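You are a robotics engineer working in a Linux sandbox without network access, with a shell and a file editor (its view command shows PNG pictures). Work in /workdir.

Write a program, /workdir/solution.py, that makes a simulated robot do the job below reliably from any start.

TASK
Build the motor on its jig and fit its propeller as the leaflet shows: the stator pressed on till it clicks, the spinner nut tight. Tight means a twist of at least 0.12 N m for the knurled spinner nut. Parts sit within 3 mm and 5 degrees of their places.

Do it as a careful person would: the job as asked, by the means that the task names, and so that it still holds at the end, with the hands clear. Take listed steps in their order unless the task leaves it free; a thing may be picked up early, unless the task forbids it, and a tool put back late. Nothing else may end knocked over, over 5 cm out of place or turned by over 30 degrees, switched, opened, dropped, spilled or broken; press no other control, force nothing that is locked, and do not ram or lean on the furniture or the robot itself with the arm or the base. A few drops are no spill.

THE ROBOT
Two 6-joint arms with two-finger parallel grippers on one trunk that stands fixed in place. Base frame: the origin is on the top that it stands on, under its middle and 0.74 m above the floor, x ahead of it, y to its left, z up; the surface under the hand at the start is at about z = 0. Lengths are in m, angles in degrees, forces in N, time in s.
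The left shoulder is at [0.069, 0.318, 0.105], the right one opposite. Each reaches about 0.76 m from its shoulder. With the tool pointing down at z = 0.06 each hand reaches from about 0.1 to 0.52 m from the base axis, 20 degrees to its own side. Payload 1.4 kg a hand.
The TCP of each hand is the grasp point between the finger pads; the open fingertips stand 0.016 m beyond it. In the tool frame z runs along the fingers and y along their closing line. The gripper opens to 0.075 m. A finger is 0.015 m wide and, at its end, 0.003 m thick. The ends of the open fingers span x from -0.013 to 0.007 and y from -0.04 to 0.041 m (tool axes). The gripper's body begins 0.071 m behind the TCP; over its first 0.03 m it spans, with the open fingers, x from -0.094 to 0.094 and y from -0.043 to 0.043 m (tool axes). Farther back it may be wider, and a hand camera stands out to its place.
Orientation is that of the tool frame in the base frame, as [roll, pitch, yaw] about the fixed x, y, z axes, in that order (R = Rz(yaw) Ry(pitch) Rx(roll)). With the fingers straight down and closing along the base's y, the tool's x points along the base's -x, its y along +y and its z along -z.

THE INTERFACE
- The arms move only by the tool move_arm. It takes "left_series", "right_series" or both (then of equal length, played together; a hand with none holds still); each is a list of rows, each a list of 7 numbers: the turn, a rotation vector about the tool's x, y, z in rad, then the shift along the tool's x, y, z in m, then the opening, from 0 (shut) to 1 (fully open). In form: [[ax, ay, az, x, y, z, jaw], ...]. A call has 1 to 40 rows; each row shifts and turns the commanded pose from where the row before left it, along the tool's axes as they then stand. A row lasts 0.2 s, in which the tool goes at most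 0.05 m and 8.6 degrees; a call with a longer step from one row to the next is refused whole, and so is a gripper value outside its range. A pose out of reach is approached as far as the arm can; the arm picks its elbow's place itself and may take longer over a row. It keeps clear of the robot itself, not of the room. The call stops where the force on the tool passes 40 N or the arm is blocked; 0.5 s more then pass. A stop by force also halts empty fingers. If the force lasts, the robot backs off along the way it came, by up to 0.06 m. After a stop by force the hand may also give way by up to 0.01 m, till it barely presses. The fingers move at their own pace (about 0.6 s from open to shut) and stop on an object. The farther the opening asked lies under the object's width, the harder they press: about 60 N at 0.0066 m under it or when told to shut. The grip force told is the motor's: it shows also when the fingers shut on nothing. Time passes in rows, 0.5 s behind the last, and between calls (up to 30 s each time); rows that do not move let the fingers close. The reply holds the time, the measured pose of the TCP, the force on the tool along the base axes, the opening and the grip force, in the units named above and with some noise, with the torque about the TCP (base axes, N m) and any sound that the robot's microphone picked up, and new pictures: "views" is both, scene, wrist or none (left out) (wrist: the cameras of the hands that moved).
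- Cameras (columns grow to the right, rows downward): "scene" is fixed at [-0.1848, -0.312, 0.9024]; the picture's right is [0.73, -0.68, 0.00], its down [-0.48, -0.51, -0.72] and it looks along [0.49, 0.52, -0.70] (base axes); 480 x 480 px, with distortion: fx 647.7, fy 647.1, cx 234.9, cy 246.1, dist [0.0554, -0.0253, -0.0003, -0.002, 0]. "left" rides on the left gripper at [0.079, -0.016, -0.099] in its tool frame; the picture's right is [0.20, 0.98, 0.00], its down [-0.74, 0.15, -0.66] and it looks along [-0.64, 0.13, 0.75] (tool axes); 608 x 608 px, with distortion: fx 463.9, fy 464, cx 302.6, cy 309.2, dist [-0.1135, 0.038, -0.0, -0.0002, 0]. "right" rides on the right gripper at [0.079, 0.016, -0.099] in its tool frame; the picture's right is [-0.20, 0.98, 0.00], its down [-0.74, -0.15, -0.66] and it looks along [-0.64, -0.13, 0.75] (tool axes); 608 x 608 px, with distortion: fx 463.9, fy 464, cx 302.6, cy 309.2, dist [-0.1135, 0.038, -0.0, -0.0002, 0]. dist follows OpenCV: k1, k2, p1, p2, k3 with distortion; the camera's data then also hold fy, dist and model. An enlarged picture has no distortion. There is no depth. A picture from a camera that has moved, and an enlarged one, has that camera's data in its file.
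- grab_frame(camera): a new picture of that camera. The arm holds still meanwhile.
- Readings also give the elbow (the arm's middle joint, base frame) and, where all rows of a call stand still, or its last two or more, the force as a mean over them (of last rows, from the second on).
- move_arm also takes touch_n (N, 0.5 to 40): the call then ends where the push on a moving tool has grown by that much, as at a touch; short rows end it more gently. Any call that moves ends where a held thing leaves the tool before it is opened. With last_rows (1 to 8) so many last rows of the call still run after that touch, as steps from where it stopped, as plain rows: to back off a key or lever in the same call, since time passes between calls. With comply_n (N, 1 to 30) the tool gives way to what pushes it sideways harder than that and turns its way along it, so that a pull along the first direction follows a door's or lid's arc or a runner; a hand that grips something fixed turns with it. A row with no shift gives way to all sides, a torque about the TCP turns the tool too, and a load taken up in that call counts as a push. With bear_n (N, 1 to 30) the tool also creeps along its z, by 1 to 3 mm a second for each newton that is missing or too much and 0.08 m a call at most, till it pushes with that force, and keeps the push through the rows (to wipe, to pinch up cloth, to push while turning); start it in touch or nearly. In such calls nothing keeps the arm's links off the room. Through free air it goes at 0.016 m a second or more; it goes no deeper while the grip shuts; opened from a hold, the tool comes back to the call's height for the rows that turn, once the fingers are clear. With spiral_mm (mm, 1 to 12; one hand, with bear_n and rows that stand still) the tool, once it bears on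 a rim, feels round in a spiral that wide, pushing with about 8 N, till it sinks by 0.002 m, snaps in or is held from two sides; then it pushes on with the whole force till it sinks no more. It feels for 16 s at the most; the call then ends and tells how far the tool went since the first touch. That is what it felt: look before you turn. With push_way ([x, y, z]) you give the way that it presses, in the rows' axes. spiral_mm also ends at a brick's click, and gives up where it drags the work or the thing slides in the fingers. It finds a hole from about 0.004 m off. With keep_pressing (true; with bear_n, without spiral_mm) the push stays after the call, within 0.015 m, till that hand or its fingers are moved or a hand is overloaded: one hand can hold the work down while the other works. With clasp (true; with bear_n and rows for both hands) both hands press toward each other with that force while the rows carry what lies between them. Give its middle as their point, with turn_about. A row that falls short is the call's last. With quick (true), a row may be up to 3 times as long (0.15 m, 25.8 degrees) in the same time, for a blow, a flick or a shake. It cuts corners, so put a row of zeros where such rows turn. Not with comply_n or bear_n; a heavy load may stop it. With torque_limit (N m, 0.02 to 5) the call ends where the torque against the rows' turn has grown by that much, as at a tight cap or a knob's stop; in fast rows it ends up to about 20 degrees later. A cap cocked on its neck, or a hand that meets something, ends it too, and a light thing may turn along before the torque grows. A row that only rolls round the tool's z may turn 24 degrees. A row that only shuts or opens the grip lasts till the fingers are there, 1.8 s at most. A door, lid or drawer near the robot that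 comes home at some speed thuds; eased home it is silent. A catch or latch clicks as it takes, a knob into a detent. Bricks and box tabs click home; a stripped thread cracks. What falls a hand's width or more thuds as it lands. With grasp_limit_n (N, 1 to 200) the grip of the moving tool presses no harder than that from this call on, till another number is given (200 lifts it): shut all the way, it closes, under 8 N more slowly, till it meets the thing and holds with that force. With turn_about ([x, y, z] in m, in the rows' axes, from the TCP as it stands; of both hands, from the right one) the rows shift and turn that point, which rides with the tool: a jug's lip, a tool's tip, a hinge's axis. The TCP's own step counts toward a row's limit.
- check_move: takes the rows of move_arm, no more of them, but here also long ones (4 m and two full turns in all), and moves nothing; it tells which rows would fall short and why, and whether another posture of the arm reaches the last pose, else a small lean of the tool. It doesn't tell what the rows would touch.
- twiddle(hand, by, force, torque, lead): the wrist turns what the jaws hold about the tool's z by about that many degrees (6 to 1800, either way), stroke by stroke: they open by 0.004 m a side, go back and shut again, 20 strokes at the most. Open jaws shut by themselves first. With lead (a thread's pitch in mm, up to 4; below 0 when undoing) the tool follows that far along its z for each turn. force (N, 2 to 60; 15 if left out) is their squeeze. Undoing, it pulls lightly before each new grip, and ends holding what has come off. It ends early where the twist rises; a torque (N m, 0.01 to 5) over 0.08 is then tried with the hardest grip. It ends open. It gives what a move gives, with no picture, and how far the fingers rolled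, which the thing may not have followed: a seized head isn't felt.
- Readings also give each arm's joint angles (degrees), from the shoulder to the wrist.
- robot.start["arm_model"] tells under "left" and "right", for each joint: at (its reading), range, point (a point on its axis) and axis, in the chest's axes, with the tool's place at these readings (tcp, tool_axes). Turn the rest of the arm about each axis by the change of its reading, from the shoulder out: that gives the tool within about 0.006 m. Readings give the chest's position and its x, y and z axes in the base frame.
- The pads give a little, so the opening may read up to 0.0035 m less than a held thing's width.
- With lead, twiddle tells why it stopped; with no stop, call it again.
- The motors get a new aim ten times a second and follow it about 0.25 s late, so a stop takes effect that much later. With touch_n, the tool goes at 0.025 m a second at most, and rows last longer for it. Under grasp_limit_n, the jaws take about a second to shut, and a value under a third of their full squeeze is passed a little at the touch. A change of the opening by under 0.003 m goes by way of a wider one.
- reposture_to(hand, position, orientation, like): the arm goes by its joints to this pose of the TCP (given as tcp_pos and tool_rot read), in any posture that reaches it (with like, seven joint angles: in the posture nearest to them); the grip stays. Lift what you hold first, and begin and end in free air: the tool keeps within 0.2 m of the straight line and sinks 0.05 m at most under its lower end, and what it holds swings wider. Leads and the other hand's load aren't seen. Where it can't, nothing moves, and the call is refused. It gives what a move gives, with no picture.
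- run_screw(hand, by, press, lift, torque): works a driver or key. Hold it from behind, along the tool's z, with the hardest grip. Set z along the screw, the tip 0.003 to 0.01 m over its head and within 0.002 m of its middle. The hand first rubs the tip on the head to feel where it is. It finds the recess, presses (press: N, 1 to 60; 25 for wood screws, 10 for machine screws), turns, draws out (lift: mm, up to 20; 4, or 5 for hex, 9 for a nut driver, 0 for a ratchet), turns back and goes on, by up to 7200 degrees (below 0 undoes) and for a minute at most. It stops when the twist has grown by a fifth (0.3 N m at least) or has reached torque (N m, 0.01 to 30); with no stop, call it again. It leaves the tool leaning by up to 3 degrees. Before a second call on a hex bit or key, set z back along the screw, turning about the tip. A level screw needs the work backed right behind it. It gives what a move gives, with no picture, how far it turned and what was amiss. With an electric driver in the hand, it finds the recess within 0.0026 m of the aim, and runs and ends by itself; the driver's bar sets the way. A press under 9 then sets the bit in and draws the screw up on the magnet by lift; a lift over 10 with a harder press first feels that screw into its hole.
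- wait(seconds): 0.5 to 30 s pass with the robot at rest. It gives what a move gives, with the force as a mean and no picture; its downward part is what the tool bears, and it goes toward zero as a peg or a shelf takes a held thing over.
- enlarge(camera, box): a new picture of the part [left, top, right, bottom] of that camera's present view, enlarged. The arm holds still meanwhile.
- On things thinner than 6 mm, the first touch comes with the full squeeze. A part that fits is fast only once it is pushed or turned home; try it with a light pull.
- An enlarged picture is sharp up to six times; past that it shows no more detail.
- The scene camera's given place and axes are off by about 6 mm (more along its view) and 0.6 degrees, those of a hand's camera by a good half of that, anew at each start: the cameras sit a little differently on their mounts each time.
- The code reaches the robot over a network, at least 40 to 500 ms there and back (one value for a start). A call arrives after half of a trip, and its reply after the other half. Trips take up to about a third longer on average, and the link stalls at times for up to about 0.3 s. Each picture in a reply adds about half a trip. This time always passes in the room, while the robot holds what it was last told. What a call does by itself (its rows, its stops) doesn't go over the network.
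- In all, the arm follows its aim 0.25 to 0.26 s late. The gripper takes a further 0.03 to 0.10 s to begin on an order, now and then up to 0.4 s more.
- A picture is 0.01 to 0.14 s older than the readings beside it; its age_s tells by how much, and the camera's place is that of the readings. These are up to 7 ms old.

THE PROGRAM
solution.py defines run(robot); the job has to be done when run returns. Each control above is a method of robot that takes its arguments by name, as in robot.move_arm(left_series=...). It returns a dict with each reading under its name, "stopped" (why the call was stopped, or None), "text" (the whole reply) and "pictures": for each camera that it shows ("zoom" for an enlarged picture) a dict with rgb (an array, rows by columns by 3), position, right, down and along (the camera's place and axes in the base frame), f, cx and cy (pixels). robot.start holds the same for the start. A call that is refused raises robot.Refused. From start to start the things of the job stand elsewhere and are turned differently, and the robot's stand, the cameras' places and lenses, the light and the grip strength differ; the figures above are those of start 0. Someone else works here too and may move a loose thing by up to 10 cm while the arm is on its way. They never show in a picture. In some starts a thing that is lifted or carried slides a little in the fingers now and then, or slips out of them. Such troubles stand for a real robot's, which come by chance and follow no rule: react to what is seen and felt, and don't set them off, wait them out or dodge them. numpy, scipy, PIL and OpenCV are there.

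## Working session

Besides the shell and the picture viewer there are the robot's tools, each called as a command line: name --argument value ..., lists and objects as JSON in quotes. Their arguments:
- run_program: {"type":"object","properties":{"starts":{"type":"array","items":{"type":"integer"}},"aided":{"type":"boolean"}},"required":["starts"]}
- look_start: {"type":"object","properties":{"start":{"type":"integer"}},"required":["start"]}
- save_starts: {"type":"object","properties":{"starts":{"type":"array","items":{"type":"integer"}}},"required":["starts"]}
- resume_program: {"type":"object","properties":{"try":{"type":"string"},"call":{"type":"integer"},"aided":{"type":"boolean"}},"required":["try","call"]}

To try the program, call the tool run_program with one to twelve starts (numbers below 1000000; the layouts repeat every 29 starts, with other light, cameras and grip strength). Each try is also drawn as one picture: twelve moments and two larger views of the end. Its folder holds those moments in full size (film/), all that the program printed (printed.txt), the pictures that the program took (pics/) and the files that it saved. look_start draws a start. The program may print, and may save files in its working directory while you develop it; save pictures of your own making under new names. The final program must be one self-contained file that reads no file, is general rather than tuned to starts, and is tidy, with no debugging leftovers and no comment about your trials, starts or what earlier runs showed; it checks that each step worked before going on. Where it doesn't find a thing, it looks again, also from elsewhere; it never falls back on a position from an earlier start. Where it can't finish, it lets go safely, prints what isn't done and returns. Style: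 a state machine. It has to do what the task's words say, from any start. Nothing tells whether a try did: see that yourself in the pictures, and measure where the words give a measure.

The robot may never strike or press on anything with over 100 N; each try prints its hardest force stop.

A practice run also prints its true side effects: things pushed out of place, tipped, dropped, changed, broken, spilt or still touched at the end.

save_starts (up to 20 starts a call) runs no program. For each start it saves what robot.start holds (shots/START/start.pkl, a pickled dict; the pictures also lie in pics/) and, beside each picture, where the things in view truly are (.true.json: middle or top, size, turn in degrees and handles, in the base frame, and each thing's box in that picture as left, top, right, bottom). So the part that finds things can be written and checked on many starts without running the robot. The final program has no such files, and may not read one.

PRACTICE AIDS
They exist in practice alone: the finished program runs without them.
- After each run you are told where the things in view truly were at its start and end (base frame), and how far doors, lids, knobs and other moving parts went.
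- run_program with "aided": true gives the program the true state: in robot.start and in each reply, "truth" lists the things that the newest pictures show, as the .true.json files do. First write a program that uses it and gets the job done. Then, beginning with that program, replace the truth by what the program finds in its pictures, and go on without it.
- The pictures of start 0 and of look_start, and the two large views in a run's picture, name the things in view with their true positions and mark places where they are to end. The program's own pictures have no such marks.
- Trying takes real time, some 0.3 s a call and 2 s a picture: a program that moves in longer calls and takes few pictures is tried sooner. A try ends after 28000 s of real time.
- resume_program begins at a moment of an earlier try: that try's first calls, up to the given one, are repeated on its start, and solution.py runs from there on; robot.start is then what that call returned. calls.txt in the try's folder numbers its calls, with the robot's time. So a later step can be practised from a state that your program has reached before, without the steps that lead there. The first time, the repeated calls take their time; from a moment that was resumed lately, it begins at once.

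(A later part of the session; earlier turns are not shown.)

```bash
cd /workdir && ls && ls runs && wc -l src/*.py xd.py xe.py e12.py dev.py
```

```text
__pycache__
dev.py
e1.py
e10.py
e11.py
e12.py
e2.py
e3.py
e4.py
e5.py
e6.py
e7.py
e8.py
e9.py
kin_test.py
mk.sh
mont.py
pics
runs
shots
solution.py
src
start0
t1.py
t10.py
t11.py
t12.py
t2.py
t3.py
t4.py
t5.py
t6.py
t7.py
t8.py
t9.py
v
xd.py
xe.py
xl.py
xlib.py
002_start0
003_start0
004_start0
005_start0
006_start0
007_start0
007_start2
008_start0
008_start2
009_start0
010_start0
011_start0
012_start0
013_start0
013_start2
014_start0
015_start0
016_start0
016_start29
  119 src/a_geom.py
  345 src/b_vision.py
  117 src/c_shapes.py
  134 src/d_arm.py
   18 xd.py
  134 xe.py
   34 e12.py
   91 dev.py
  992 total
```

```bash
cd /workdir && cat src/a_geom.py src/b_vision.py
```

```text
import cv2
import numpy as np
from scipy.spatial import ConvexHull
from scipy.spatial.transform import Rotation

MM = 1e-3
DEG = np.pi / 180
UP = np.array([0.0, 0.0, 1.0])


# ---------------------------------------------------------------- rigid poses

def pose(position=(0, 0, 0), rotation=None):
    out = np.eye(4)
    out[:3, 3] = position
    if rotation is not None:
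        out[:3, :3] = rotation
    return out


def spin(vector):
    return cv2.Rodrigues(np.asarray(vector, float))[0]


def spin_vector(rotation):
    return Rotation.from_matrix(rotation).as_rotvec()


def upright(x, y, z, yaw=0.0):
    return pose((x, y, z), spin(UP * yaw))


def inverse(frame):
    return pose(-frame[:3, :3].T @ frame[:3, 3], frame[:3, :3].T)


def carry(frame, points):
    return np.asarray(points, float) @ frame[:3, :3].T + frame[:3, 3]


def shifted(frame, offset):
    return pose(frame[:3, 3] + offset, frame[:3, :3])


def unit(vector):
    return vector / (np.linalg.norm(vector, axis=-1, keepdims=True) + 1e-12)


def turn_between(a, b):
    axis = np.cross(a, b)
    return spin(unit(axis) * np.arctan2(np.linalg.norm(axis), np.dot(a, b)))


def wrap(angle, period=2 * np.pi):
    return (angle + period / 2) % period - period / 2


def heading(frame):
    return np.arctan2(frame[1, 0], frame[0, 0])


def fingers_down(yaw, lean=0.0):
    """Tool axes with the camera facing along yaw and the fingers leaning that way."""
    return spin(UP * yaw) @ spin((0, -lean, 0)) @ np.diag([-1.0, 1.0, -1.0])


# ---------------------------------------------------------------- kinematics

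UPPER_ARM, FOREARM, FOREARM_BEND = 0.264, 0.25224, 13.76 * DEG
SHOULDER_OUT, WRIST_LINK, HAND_LENGTH, FINGER_OFFSET = 0.02, 0.074, 0.1663, 0.044
JOINT_LOW = np.array([-148, -88, 2, -88, -88, -118]) * DEG
JOINT_HIGH = np.array([148, 118, 150, 88, 88, 118]) * DEG


def to_polar(base, tool):
    """Azimuth, radius and height of the wrist about the arm's base; pitch, swing and roll."""
    x, z = tool[:3, 0], tool[:3, 2]
    wrist = tool[:3, 3] - FINGER_OFFSET * x - HAND_LENGTH * z - base
    azimuth = np.arctan2(wrist[1], wrist[0])
    out = np.array([np.cos(azimuth), np.sin(azimuth), 0.0])
    swing = np.arcsin(np.clip(z[1] * out[0] - z[0] * out[1], -1, 1))
    pitch = np.arctan2(z @ out, z[2]) % (2 * np.pi)
    rest = np.cos(pitch) * out - np.sin(pitch) * UP
    roll = np.arctan2(np.linalg.det([z, rest, x]), x @ rest)
    return np.array([azimuth, np.hypot(wrist[0], wrist[1]), wrist[2], pitch, swing, roll])


def from_polar(base, polar):
    azimuth, radius, height, pitch, swing, roll = polar
    axes = spin(UP * azimuth) @ spin((0, pitch, 0)) @ spin((-swing, 0, 0)) @ spin(UP * roll)
    wrist = base + (radius * np.cos(azimuth), radius * np.sin(azimuth), height)
    return pose(wrist + FINGER_OFFSET * axes[:, 0] + HAND_LENGTH * axes[:, 2], axes)


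def polar_joints(polar):
    """Joint angles of a polar pose, and how much farther the arm could stretch."""
    azimuth, radius, height, pitch, swing, roll = polar
    out = radius - SHOULDER_OUT - WRIST_LINK * np.sin(pitch)
    up = height - WRIST_LINK * np.cos(pitch)
    span = np.hypot(out, up)
    bend = np.arccos(np.clip((span ** 2 - UPPER_ARM ** 2 - FOREARM ** 2) / (2 * UPPER_ARM * FOREARM), -1, 1))
    shoulder = np.arctan2(out, up) - np.arctan2(FOREARM * np.sin(bend), UPPER_ARM + FOREARM * np.cos(bend))
    elbow = bend + FOREARM_BEND
    return np.array([azimuth, shoulder, elbow, pitch - shoulder - elbow, swing, roll]), UPPER_ARM + FOREARM - span


def joints_polar(joints):
    azimuth, shoulder, elbow, wrist, swing, roll = joints
    forearm, pitch = shoulder + elbow - FOREARM_BEND, shoulder + elbow + wrist
    radius = SHOULDER_OUT + UPPER_ARM * np.sin(shoulder) + FOREARM * np.sin(forearm) + WRIST_LINK * np.sin(pitch)
    height = UPPER_ARM * np.cos(shoulder) + FOREARM * np.cos(forearm) + WRIST_LINK * np.cos(pitch)
    return np.array([azimuth, radius, height, pitch, swing, roll])


def polar_slack(polar):
    """Room to the nearest limit, counted in degrees or in millimetres of stretch."""
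    joints, stretch = polar_joints(polar + (0, 0, 0.012, 0, 0, 0))
    return min(np.min(joints - JOINT_LOW) / DEG, np.min(JOINT_HIGH - joints) / DEG, stretch / MM)


# ---------------------------------------------------------------- pictures

CHANNELS = np.float32([[0.0, 0.0, 0.0], [1 / 3, 1 / 3, 1 / 3], [1.0, -1.0, 0.0], [0.5, 0.5, -1.0]])
ANY, LIGHT, WARM, YELLOW = 0, 1, 2, 3
BOTH, NEAR, FAR = 0, 1, -1
BINS = 16


class View:
    """A picture with its lens, placed by frame in whatever frame the caller works in."""

    def __init__(self, picture, frame=None):
        self.rgb = np.asarray(picture['rgb'])
        self.size = self.rgb.shape[0]
        self.focal = np.array([picture['f'], picture.get('fy', picture['f'])], float)
        self.centre = np.array([picture['cx'], picture['cy']], float) - 0.5
        self.dist = np.asarray(picture.get('dist', np.zeros(5)), float)
        if frame is None:
            axes = np.stack([picture['right'], picture['down'], picture['along']], axis=1)
            frame = pose(picture['position'], Rotation.from_matrix(axes).as_matrix())
        self.frame = frame
        self.smooth = cv2.GaussianBlur(self.rgb.astype(np.float32), (0, 0), 0.9)
        self.maps = {}

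    @property
    def eye(self):
        return self.frame[:3, 3]

    def project(self, points):
        local = (points - self.eye) @ self.frame[:3, :3]
        flat = np.clip(local[..., :2] / np.maximum(local[..., 2:], 1e-3), -3, 3)
        if self.dist.any():
            k1, k2, p1, p2 = self.dist[:4]
            x, y = flat[..., :1], flat[..., 1:]
            r2 = np.minimum(x * x + y * y, 1.2)
            flat = flat * (1 + r2 * (k1 + k2 * r2) + 2 * p1 * y + 2 * p2 * x) + r2 * np.array([p2, p1])
        return flat * self.focal + self.centre

    def rays(self, pixels):
        flat = (np.asarray(pixels, float) - self.centre) / self.focal
        flat = cv2.undistortPoints(flat.reshape(-1, 1, 2), np.eye(3), self.dist).reshape(flat.shape)
        return np.concatenate([flat, np.ones(flat.shape[:-1] + (1,))], -1) @ self.frame[:3, :3].T

    def on_plane(self, pixels, height):
        rays = self.rays(pixels)
        return self.eye + rays * ((height - self.eye[2]) / np.minimum(rays[..., 2:], -1e-3))

    def scale(self, point):
        """Pixels per metre at that point."""
        return self.focal[0] / max((point - self.eye) @ self.frame[:3, 2], 0.02)

    def shows(self, pixels, margin=2):
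        return np.all((pixels >= margin) & (pixels <= self.size - 1 - margin), axis=-1)

    def colours(self, pixels):
        grid = np.float32(pixels).reshape(-1, pixels.shape[-2], 2)
        out = cv2.remap(self.smooth, grid, None, cv2.INTER_LINEAR, borderMode=cv2.BORDER_REPLICATE)
        return out.reshape(pixels.shape[:-1] + (3,))

    def edge_maps(self, shrink):
        """For each channel and direction, how clearly an edge runs through each pixel."""
        if shrink not in self.maps:
            size = self.size // shrink
            small = cv2.resize(self.smooth[:size * shrink, :size * shrink], (size, size), interpolation=cv2.INTER_AREA)
            level = cv2.blur(small.mean(2), (5, 5)) + 25
            gx, gy = (cv2.Sobel(small, cv2.CV_32F, *way, scale=0.25) / level[..., None] for way in ((1, 0), (0, 1)))
            maps = np.zeros((len(CHANNELS), BINS, size, size), np.uint8)
            for k in range(BINS // 2):
                c, s = np.cos(2 * np.pi * k / BINS), np.sin(2 * np.pi * k / BINS)
                across, along = np.float32(c) * gx + np.float32(s) * gy, np.float32(c) * gy - np.float32(s) * gx
                for channel in range(len(CHANNELS)):
                    step, slant = response(across, channel), np.abs(response(along, channel))
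                    for index, signed in ((k, step), (k + BINS // 2, step if channel == ANY else -step)):
                        clear = np.maximum(signed - 1.5 * slant, 0)
                        maps[channel, index] = 255 * clear / (clear + 0.05)
            self.maps[shrink] = maps
        return self.maps[shrink]


def response(change, channel):
    if channel == ANY:
        return np.sqrt(np.einsum('...i,...i->...', change, change) / 2)
    return change @ CHANNELS[channel]


# ---------------------------------------------------------------- shapes

class Barrel:
    """An upright solid or hollow cylinder that hides what lies behind it."""

    def __init__(self, outer, bottom, top, inner=0.0, at=(0.0, 0.0)):
        self.outer, self.bottom, self.top, self.inner = outer * MM, bottom * MM, top * MM, inner * MM
        self.at = np.array([*at, 0.0]) * MM

    def hides(self, points, eye):
        start, way = points - self.at, eye - points
        rise = np.where(np.abs(way[:, 2]) < 1e-9, 1e-9, way[:, 2])
        cuts = np.sort([(self.bottom - start[:, 2]) / rise, (self.top - start[:, 2]) / rise], axis=0)
        first, last = np.maximum(cuts[0], 0), np.minimum(cuts[1], 1)
        start, way = start[:, :2], way[:, :2]
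        nearest = np.clip(-(start * way).sum(1) / ((way * way).sum(1) + 1e-12), first, last)
        radii = [np.linalg.norm(start + way * t[:, None], axis=1) for t in (nearest, first, last)]
        return (last > first) & (radii[0] < self.outer) & (np.maximum(radii[1], radii[2]) > self.inner)


class Hull:
    """A convex solid that hides what lies behind it."""

    def __init__(self, corners):
        self.planes = np.unique(np.round(ConvexHull(np.asarray(corners, float) * MM).equations, 7), axis=0)

    def hides(self, points, eye):
        height = points @ self.planes[:, :3].T + self.planes[:, 3]
        rate = (eye - points) @ self.planes[:, :3].T
        cut = -height / np.where(np.abs(rate) < 1e-12, 1e-12, rate)
        return np.where(rate < 0, cut, 0).max(1).clip(0) < np.where(rate >= 0, cut, 1).min(1).clip(None, 1)


class Raised:
    """The solids of a shape, raised by some millimetres."""

    def __init__(self, shape, lift):
        self.shape, self.lift = shape, UP * lift * MM

    def hides(self, points, eye):
        return self.shape.hides(points - self.lift, eye - self.lift)


def block(xs, ys, zs):
    return Hull([(x, y, z) for x in xs for y in ys for z in zs])


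class Shape:
    """The edges, solids and coloured faces of a thing. It is built in millimetres.

    An edge's channel names what is stronger on its inner side; below zero, on its outer side.
    An edge marked NEAR or FAR counts only where its outer side faces toward or away from the eye.
    """

    def __init__(self, pitch, symmetry=0.0):
        self.pitch, self.symmetry = pitch, symmetry
        self.edges, self.flanks, self.solids, self.faces = [], [], [], []

    def edge(self, points, tangents, outward, channel, weight, side=BOTH):
        rows = np.broadcast_arrays(points * MM, tangents, outward, np.array([[channel, weight, side]]))
        self.edges.append(np.concatenate(rows, axis=1))
        return self

    def circle(self, radius, height, channel=ANY, at=(0.0, 0.0), arc=(0, 360), weight=1.0, side=BOTH):
        span = (arc[1] - arc[0]) * DEG
        count = int(max(radius * span / self.pitch, 2 * span))
        angle = arc[0] * DEG + span * (np.arange(count) + 0.5) / count
        outward = np.stack([np.cos(angle), np.sin(angle), 0 * angle], axis=1)
        return self.edge(outward * radius + (*at, height), np.cross(UP, outward), outward, channel, weight, side)

    def line(self, start, end, channel=ANY, outward=None, weight=1.0, side=BOTH):
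        start, end = np.array(start, float), np.array(end, float)
        count = int(max(np.linalg.norm(end - start) / self.pitch, 2))
        points = start + (end - start) * ((np.arange(count) + 0.5) / count)[:, None]
        tangent = unit(end - start)
        outward = np.cross(tangent, UP) if outward is None else outward
        return self.edge(points, tangent, outward, channel, weight, side)

    def outline(self, corners, height, channel=ANY, weight=1.0, side=BOTH):
        for start, end in zip(corners, [*corners[1:], corners[0]]):
            self.line((*start, height), (*end, height), channel, weight=weight, side=side)
        return self

    def flank(self, low, high, channel=ANY, at=(0.0, 0.0), weight=1.0):
        """The two sides of a cone or cylinder between two (radius, height) pairs."""
        self.flanks.append((np.array([low, high]) * MM, np.array([*at, 0.0]) * MM, channel, weight))
        return self

    def solid(self, *solids):
        self.solids += solids
        return self

    def face(self, paint, radius, height, count=16, at=(0.0, 0.0), phase=0.0):
        angle = phase * DEG + np.arange(count) * 2 * np.pi / count
        ring = np.stack([np.cos(angle), np.sin(angle), 0 * angle], axis=1)
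        self.faces.append((paint, (ring * radius + (*at, height)) * MM))
        return self

    def include(self, other, lift):
        """Take over the edges and solids of another shape, raised by lift."""
        self.edges += [rows + np.eye(12)[2] * lift * MM for rows in other.edges]
        self.flanks += [(ends + (0, lift * MM), *rest) for ends, *rest in other.flanks]
        return self.solid(Raised(other, lift))

    @property
    def radius(self):
        return max(np.hypot(rows[:, 0], rows[:, 1]).max() for rows in self.edges)

    def hides(self, points, eye):
        hidden = np.zeros(len(points), bool)
        for solid in self.solids:
            hidden |= solid.hides(points, eye)
        return hidden

    def edges_from(self, eye):
        """Rows of point, tangent, outward way, channel and weight, with the flanks as seen from eye."""
        rows = list(self.edges)
        for ((r0, z0), (r1, z1)), at, channel, weight in self.flanks:
            offset = eye - at
            apart = (r0 + (r1 - r0) * (offset[2] - z0) / (z1 - z0)) / max(np.hypot(offset[0], offset[1]), 1e-6)
            if abs(apart) < 0.95:
                count = int(max((z1 - z0) / MM / self.pitch, 2))
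                along = ((np.arange(count) + 0.5) / count)[:, None]
                for angle in np.arctan2(offset[1], offset[0]) + np.arccos(apart) * np.array([-1, 1]):
                    outward = np.array([np.cos(angle), np.sin(angle), 0.0])
                    start, end = at + outward * r0 + UP * z0, at + outward * r1 + UP * z1
                    parts = start + (end - start) * along, unit(end - start), outward, np.array([channel, weight, BOTH])
                    rows.append(np.concatenate(np.broadcast_arrays(*parts), axis=1))
        rows = np.concatenate(rows)
        return rows[rows[:, 11] * (unit(eye - rows[:, :3]) * rows[:, 6:9]).sum(1) >= 0]


def hidden_by(screens, points, eye):
    """Which points are out of sight behind the (shape, frame) pairs."""
    hidden = np.zeros(len(points), bool)
    for shape, frame in screens:
        back = inverse(frame)
        hidden |= shape.hides(carry(back, points), carry(back, eye))
    return hidden


class Trace:
    """The edge points of a shape that a view should show, and how they lie in the picture."""

    def __init__(self, view, shape, frame, screens=(), margin=3):
        rows = shape.edges_from(carry(inverse(frame), view.eye))
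        points = carry(frame, rows[:, :3])
        pixels = view.project(points)
        lifted = points + 0.4 * MM * unit(view.eye - points)
        facing = ~hidden_by([(shape, frame)], lifted, view.eye)
        keep = facing & view.shows(pixels, margin) & ~hidden_by(screens, lifted, view.eye)
        self.share = rows[keep, 10].sum() / max(rows[facing, 10].sum(), 1e-6)
        rows, self.points, self.pixels = rows[keep], points[keep], pixels[keep]
        self.local, self.channel, self.weight = rows[:, :3], rows[:, 9].astype(int), rows[:, 10]
        self.along = unit(view.project(self.points + 1e-5 * rows[:, 3:6] @ frame[:3, :3].T) - self.pixels)
        outward = view.project(self.points + 1e-5 * rows[:, 6:9] @ frame[:3, :3].T) - self.pixels
        normal = self.along[:, ::-1] * (1, -1)
        flip = ((normal * outward).sum(1) > 0) == (self.channel >= 0)
        self.normal = np.where(flip[:, None], -normal, normal)
        self.channel = np.abs(self.channel)

    def search(self, view, reach):
        """Offset in pixels along each normal to the likeliest edge within reach, and its clearness."""
        stride = max(1.0, reach / 10)
        steps = np.arange(-np.ceil(reach / stride) - 2, np.ceil(reach / stride) + 3) * stride
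        line = self.pixels[:, None] + self.normal[:, None] * steps[None, :, None]
        profile = sum(view.colours(line + side * self.along[:, None]) for side in (-1.5, 0, 1.5)) / 3
        change = (profile[:, 2:] - profile[:, :-2]) / (profile.mean((1, 2)) + 25)[:, None, None]
        strength = np.zeros(change.shape[:2])
        for channel in np.unique(self.channel):
            strength[self.channel == channel] = response(change[self.channel == channel], channel)
        before, middle, after = strength[:, :-2], strength[:, 1:-1], strength[:, 2:]
        peak = (middle >= before) & (middle > after) & (middle > 0.012)
        offsets = steps[2:-2] + stride * 0.5 * (after - before) / np.maximum(2 * middle - before - after, 1e-6)
        clear = np.where(peak, middle / (np.abs(middle) + 0.05), 0)
        best = (clear * np.exp(-0.5 * (np.clip(offsets / reach, -9, 9) / 0.7) ** 2)).argmax(1)
        rows = np.arange(len(best))
        return np.where(peak[rows, best], offsets[rows, best], 0), clear[rows, best]


def scan(view, shape, frames, offsets, screens=(), grain=1.0 * MM, count=1):
    """Try each frame at each offset against the picture's edges; gives the best few that lie apart."""
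    shrink = int(np.clip(round(grain * view.scale(frames[0][:3, 3])), 1, 16))
    maps, table = view.edge_maps(shrink), np.zeros((len(frames), len(offsets)))
    for row, frame in zip(table, frames):
        trace = Trace(view, shape, frame, screens, margin=-20)
        if len(trace.points) < 12:
            continue
        pick = np.unique(np.linspace(0, len(trace.points) - 1, 140).astype(int))
        way = np.round(np.arctan2(trace.normal[pick, 1], trace.normal[pick, 0]) * BINS / (2 * np.pi)).astype(int) % BINS
        pixels = view.project(np.float32(trace.points[pick][None] + offsets[:, None]))
        cells = np.clip(((pixels + 0.5) / shrink).astype(int), 0, maps.shape[-1] - 1)
        found = maps[trace.channel[pick], way, cells[..., 1], cells[..., 0]] * view.shows(pixels)
        row[:] = found @ trace.weight[pick] / (255 * trace.weight[pick].sum())
    best, spots = [], view.project(frames[0][:3, 3] + offsets)
    for _ in range(count):
        row, column = np.unravel_index(table.argmax(), table.shape)
        best.append(shifted(frames[row], offsets[column]))
        table[row, np.linalg.norm(spots - spots[column], axis=1) < 1.6 * shrink] = 0
    return best


def lattice(reach, step, heights=(0.0,)):
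    ticks = np.arange(-np.ceil(reach / step), np.ceil(reach / step) + 1) * step
    return np.array([(x, y, z) for x in ticks for y in ticks for z in heights if np.hypot(x, y) <= reach + step])


def nudged(frame, step):
    return pose(frame[:3, 3] + step[:3], spin(step[3:]) @ frame[:3, :3])


def fit(views, shape, frame, slack, screens=(), reach=1.5 * MM, prior=None):
    """Move frame till the shape's edges lie on the pictures' edges.

    slack is how far it is expected to differ from prior: three shifts and three turns.
    Gives the frame, how well its visible edges were found (0 to 1), and the share that is visible.
    """
    prior = frame if prior is None else prior
    stiffness = 1 / np.asarray(slack, float) ** 2
    support = share = 0.0
    for shrink in (1.0, 1.0, 0.7, 0.5, 0.35, 0.25, 0.2):
        rows = []
        for view in views:
            trace = Trace(view, shape, frame, screens)
            if len(trace.points) >= 8:
                span = max(reach * shrink * view.scale(frame[:3, 3]), 2.5)
                offsets, clear = trace.search(view, span)
                rows.append((view, trace, trace.pixels + trace.normal * offsets[:, None], clear, span))
        if not rows:
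            return frame, 0.0, 0.0
        for _ in range(3):
            drift = np.concatenate([frame[:3, 3] - prior[:3, 3], spin_vector(frame[:3, :3] @ prior[:3, :3].T)])
            normal, pull, found = np.diag(stiffness), -stiffness * drift, []
            for view, trace, targets, clear, span in rows:
                points = carry(frame, trace.local)
                pixels = view.project(points)
                miss = ((targets - pixels) * trace.normal).sum(1)
                slope = ((view.project(points + 1e-5 * np.eye(3)[:, None]) - pixels) * trace.normal).sum(2).T / 1e-5
                slope = np.concatenate([slope, np.cross(points - frame[:3, 3], slope)], axis=1)
                weight = trace.weight * clear / (1 + (miss / (0.3 * span)) ** 2) ** 2
                weight = weight * min(1.0, 60 / len(miss)) / (0.25 * span) ** 2
                normal, pull = normal + (slope.T * weight) @ slope, pull + (slope.T * weight) @ miss
                close = np.exp(-0.5 * (miss / max(0.15 * MM * view.scale(frame[:3, 3]), 0.8)) ** 2)
                found.append(np.average(close * np.minimum(2 * clear, 1), weights=trace.weight))
            frame = nudged(frame, np.linalg.solve(normal, pull))
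        support, share = float(np.mean(found)), max(row[1].share for row in rows)
    return frame, support, share



def locate(view, shape, guesses, spread, slack, screens=()):
    """Search for the shape within spread of the guessed frames, then fit it."""
    origin = guesses[0][:3, 3]
    grain = float(np.clip(shape.radius / 25, spread / 16, max(spread / 16, 1.5 * MM)))
    rung = grain * np.linalg.norm(view.eye - origin) / shape.radius
    depths = np.outer(np.arange(-round(slack[2] / rung), round(slack[2] / rung) + 1) * rung, unit(view.eye - origin))
    offsets = (lattice(spread, grain)[None] + depths[:, None]).reshape(-1, 3)
    starts = scan(view, shape, guesses, offsets, screens, grain, count=3)
    return max((fit([view], shape, start, slack, screens, 1.5 * grain) for start in starts), key=lambda found: found[1])
```

```bash
cd /workdir && cat src/c_shapes.py src/d_arm.py
```

```text
# ---------------------------------------------------------------- the gripper

def fingertips():
    """The outline of the fully open fingertips, in the tool's frame."""
    shape = Shape(0.4)
    for side in (-1, 1):
        inward = np.array([0.0, -side, 0.0])
        for start, end, outward, weight in (
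                ((4.25, 0.0, 14.7), (-4.05, 0.0, 14.7), inward, 2),
                ((-7.05, 0.0, 13.06), (-20.98, 0.05, -2.3), inward, 1),
                ((5.57, 3.18, 12.7), (5.5, 6.06, -3.3), -inward, 1),
                ((5.05, 0.15, 14.7), (5.05, 0.75, 14.7), UP, 5),
                ((5.25, 1.3, 15.2), (5.25, 1.9, 15.2), UP, 5)):
            ends = [(x, side * (37.5 + y), z) for x, y, z in (start, end)]
            shape.line(*ends, -LIGHT, outward, weight)
    return shape


def gripper(opening):
    """What the fingers and the palm hide from the hand's camera, in the tool's frame."""
    shape = Shape(1.0).solid(block((-100, 30), (-100, 100), (-110, -64)))
    tip = [(6, -0.3, 15.8), (-6, -0.3, 15.8), (6, 3.5, 15.8), (-6, 3.5, 15.8)]
    knee = [(7.5, -0.3, -12), (-29, -0.3, -12), (7.5, 8.5, -12), (-29, 8.5, -12)]
    root = [(13, 0, -66), (-64, 0, -66), (13, 30, -66), (-64, 30, -66)]
    for side in (-1, 1):
        for corners in (tip + knee, knee + root):
            shape.solid(Hull([(x, side * (opening / MM / 2 + y), z) for x, y, z in corners]))
    return shape


# ---------------------------------------------------------------- the parts, each with z = 0 at its underside

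def turned(angle, x, y, z):
    c, s = np.cos(angle * DEG), np.sin(angle * DEG)
    return c * x - s * y, s * x + c * y, z


def square(half):
    return [(half, -half), (half, half), (-half, half), (-half, -half)]


def jig_shape():
    shape = Shape(2.5, 90).outline(square(59.7), 6.6, -LIGHT, side=FAR).flank((42, 10), (42, 32), YELLOW)
    shape.circle(42.0, 34.0, YELLOW, side=FAR).circle(42.1, 34.6, LIGHT, side=NEAR, weight=0.5)
    shape.circle(42.0, 8.0, LIGHT, side=NEAR)
    for at in square(49.5):
        shape.circle(3.86, 8.4, LIGHT, at)
    for angle in range(0, 360, 90):
        shape.flank((2.1, 36), (2.1, 41), -YELLOW, turned(angle, 33, 0, 0)[:2])
    return shape.solid(Barrel(41.5, 8, 33.5), block((-59, 59), (-59, 59), (0, 7)))


def foot_shape(rim=ANY, holes=True):
    shape = Shape(1.5, 90).circle(12.47, 27.65).circle(9.71, 27.05).flank((12.47, 14), (12.47, 26))
    shape.circle(14.5, 11.1, side=FAR).flank((14.5, 5), (14.5, 9))
    for angle in range(0, 360, 90):
        hole = turned(angle, 33, 0, 0)[:2]
        if holes:
            shape.circle(2.32, 4, ANY, hole, weight=2)
        shape.circle(6.35, 4, rim, hole, (angle - 85, angle + 85)).circle(21.94, 4, rim, arc=(angle + 22, angle + 68))
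        shape.line(turned(angle, 22, -6.5, 4), turned(angle, 33, -6.5, 4), rim)
        shape.line(turned(angle, 33, 6.5, 4), turned(angle, 22, 6.5, 4), rim)
    shape.solid(block((-38, 38), (-6, 6), (0, 3.6)), block((-6, 6), (-38, 38), (0, 3.6)))
    return shape.solid(Barrel(12.1, 0, 27.4, 10.2), Barrel(14.1, 0, 10.8, 10.2), Barrel(21.5, 0, 3.6))


def seat_shape():
    return jig_shape().include(foot_shape(-YELLOW, holes=False), 35)


def bearing_shape():
    shape = Shape(0.6).circle(8.0, 5.9, WARM).circle(5.41, 5.9, -WARM)
    shape.circle(9.21, 6.3, side=FAR).circle(9.5, 0.58, side=NEAR).flank((9.5, 0.6), (9.5, 5.4))
    return shape.solid(Barrel(9.2, 0, 5.6, 3.8))


def spacer_shape():
    shape = Shape(0.6).circle(9.5, 7.7, YELLOW, side=FAR).circle(9.5, 0.3, YELLOW, side=NEAR)
    shape.circle(6.57, 7.7, side=NEAR).flank((9.4, 0.6), (9.4, 7.4), YELLOW)
    return shape.solid(Barrel(9.2, 0, 7.5, 6.7))


def stator_shape():
    shape = Shape(1.0, 30).circle(14.75, 14, weight=0.5).circle(12.85, 13.95).circle(12.85, 0.45, side=FAR)
    for angle in range(0, 360, 30):
        shape.line(turned(angle, 22.3, -4, 12.26), turned(angle, 22.3, 4, 12.26), side=NEAR)
        shape.line(turned(angle, 20.5, -3, 13.75), turned(angle, 20.5, 3, 13.75), WARM)
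        shape.line(turned(angle, 14.95, 2.5, 13.75), turned(angle, 14.95, -2.5, 13.75), WARM)
    return shape.solid(Barrel(20.0, 0, 13.5, 13.2), Barrel(21.9, 1, 12, 13.2))


def bell_shape():
    shape = Shape(1.5, 60).circle(27, 28, side=FAR).circle(27, 16.4, side=NEAR).flank((27, 1), (27, 27))
    shape.circle(11.06, 31.8).flank((3.1, 34), (3.1, 50), WARM, weight=2)
    for angle in range(0, 360, 60):
        shape.circle(4.94, 28, ANY, turned(angle, 17.6, 0, 0)[:2])
    return shape.solid(Barrel(26.6, 0, 27.5), Barrel(10.6, 27, 31.4), Barrel(2.6, 30, 51))


def propeller_shape():
    shape = Shape(0.6, 180).circle(11.2, 9.9, side=NEAR).circle(3.4, 9.6)
    for arc in ((-45, 45), (135, 225)):
        shape.circle(11.2, 9.7, -LIGHT, arc=arc, side=FAR).circle(11.0, 0.0, -LIGHT, arc=arc, side=NEAR)
    return shape.solid(Barrel(10.7, 0, 9.5, 3.7))


def washer_shape():
    shape = Shape(0.6).circle(11.09, 4.7, WARM, side=FAR).circle(11.09, 0.37, WARM, side=NEAR)
    shape.circle(3.26, 4.7, side=NEAR).flank((11, 0.6), (11, 4.4), WARM)
    return shape.solid(Barrel(10.7, 0, 4.5, 3.7))


def nut_shape():
    shape = Shape(0.8).circle(11, 12, side=NEAR).circle(11, 0.0, side=NEAR).flank((11, 1), (11, 11))
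    shape.flank((11, 12), (9.14, 17)).flank((9.14, 17), (7.2, 21.5)).circle(2.0, 26.3)
    return shape.solid(Barrel(10.5, 0, 11.5), Barrel(8.5, 11, 17), Barrel(6, 17, 21))


# ---------------------------------------------------------------- the arms

FULL_OPENING = 0.075
FINGERTIP = 15.8 * MM


class Trouble(Exception):
    """A step did not work out."""


class Link:
    """The robot, with its newest readings."""

    def __init__(self, robot):
        self.robot, self.state = robot, dict(robot.start)

    def call(self, control, **arguments):
        try:
            reply = getattr(self.robot, control)(**arguments)
        except self.robot.Refused as refusal:
            raise Trouble(f'{control} was refused: {refusal}') from refusal
        self.state.update(reply)
        return reply


class Arm:
    """One arm with its camera. Tool poses are the readings, corrected for the wrist's joint offsets."""

    def __init__(self, link, side):
        self.link, self.side = link, side
        self.base = np.array([0.06, 0.3 if side == 'left' else -0.3, 0.105])
        self.opening = min(self.reading('grip_width'), FULL_OPENING)
        self.offsets = np.zeros(6)
        self.lens = View(link.call('grab_frame', camera=side)['pictures'][side])
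        self.mount = inverse(self.read_pose()) @ self.lens.frame

    def reading(self, name):
        return self.link.state[f'{self.side}_{name}']

    def read_pose(self):
        return pose(self.reading('tcp_pos'), Rotation.from_euler('xyz', self.reading('tool_rot'), degrees=True).as_matrix())

    def corrected(self, read):
        return from_polar(self.base, to_polar(self.base, read) + self.offsets)

    def polar(self, tool):
        """The polar pose that the motors read when the tool is there."""
        return to_polar(self.base, tool) - self.offsets

    @property
    def tool(self):
        return self.corrected(self.read_pose())

    def azimuth(self, point):
        return np.arctan2(point[1] - self.base[1], point[0] - self.base[0])

    def slack(self, tool):
        return polar_slack(self.polar(tool))

    # -- moving

    def play(self, rows, **options):
        rows = [[*map(float, row), float(self.opening / FULL_OPENING)] for row in rows]
        for first in range(0, len(rows), 40):
            reply = self.link.call('move_arm', **{f'{self.side}_series': rows[first:first + 40]}, **options)
            if reply['stopped']:
                break
        return reply

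    def rows_to(self, goals, stride=0.035):
        """Rows that lead from the measured pose through the goals, sweeping about the arm's base."""
        rows, here, start = [], self.read_pose(), self.polar(self.tool)
        for goal in goals:
            end = self.polar(goal)
            trial = [from_polar(self.base, polar) for polar in np.linspace(start, end, 9)]
            steps = [inverse(a) @ b for a, b in zip(trial, trial[1:])]
            count = 8 * max(max(np.linalg.norm(step[:3, 3]) / stride,
                                np.linalg.norm(spin_vector(step[:3, :3])) / (7.5 * DEG)) for step in steps)
            for polar in np.linspace(start, end, int(count) + 2)[1:]:
                there = from_polar(self.base, polar)
                step, here = inverse(here) @ there, there
                rows.append([*spin_vector(step[:3, :3]), *step[:3, 3]])
            start = end
        return rows

    def move(self, *goals, stride=0.035, **options):
        return self.play(self.rows_to(goals, stride), **options)

    def ease(self, goal, across=0.5 * MM, along=0.5 * MM, tries=10):
        """Work the tool onto goal against the joints' friction."""
        for _ in range(tries):
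            miss = goal[:3, 3] - self.tool[:3, 3]
            if np.hypot(miss[0], miss[1]) < across and abs(miss[2]) < along:
                return True
            self.move(goal, stride=0.01)
        return False

    def set_jaws(self, opening, **options):
        self.opening = float(np.clip(opening, 0, FULL_OPENING))
        return self.play([np.zeros(6)], **options)

    # -- looking

    def screens(self):
        return [(gripper(self.reading('grip_width')), self.tool)]

    def look(self):
        return View(self.link.call('grab_frame', camera=self.side)['pictures'][self.side], self.tool @ self.mount)

    def look_at(self, point, radius):
        """An enlarged picture that takes in a ball of that radius about the point."""
        self.lens.frame, size = self.tool @ self.mount, self.lens.size
        half = np.clip(radius * self.lens.scale(point), size / 11, size / 2)
        middle = np.clip(self.lens.project(point), half, size - half)
        box = [int(edge) for edge in (*(middle - half), *(middle + half))]
        return View(self.link.call('enlarge', camera=self.side, box=box)['pictures']['zoom'], self.lens.frame)

    def calibrate_camera(self):
        """Find where the camera sits on the hand from its view of the open fingertips."""
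        self.set_jaws(FULL_OPENING)
        tips = [carry(self.tool, (-0.003, side * FULL_OPENING / 2, 0.008)) for side in (-1, 1)]
        views = [self.look_at(tip, 0.017) for tip in tips]
        for view in views:
            view.frame = self.mount
        shape, depths = fingertips(), np.arange(-14, 15) * 0.7 * MM
        found = scan(views[0], shape, [pose()], lattice(0.011, 0.5 * MM, depths), grain=0.4 * MM)[0]
        ray = unit(carry(found, (0, -FULL_OPENING / 2, 0.014)) - self.mount[:3, 3])
        found = scan(views[1], shape, [found], np.outer(np.arange(-80, 81) * 0.25 * MM, ray), grain=0.4 * MM)[0]
        found, support, _ = fit(views, shape, found, (0.005,) * 3 + (0.002,) * 3, reach=0.8 * MM, prior=pose())
        if support > 0.5:
            self.mount = inverse(found) @ self.mount
        return support > 0.5
```

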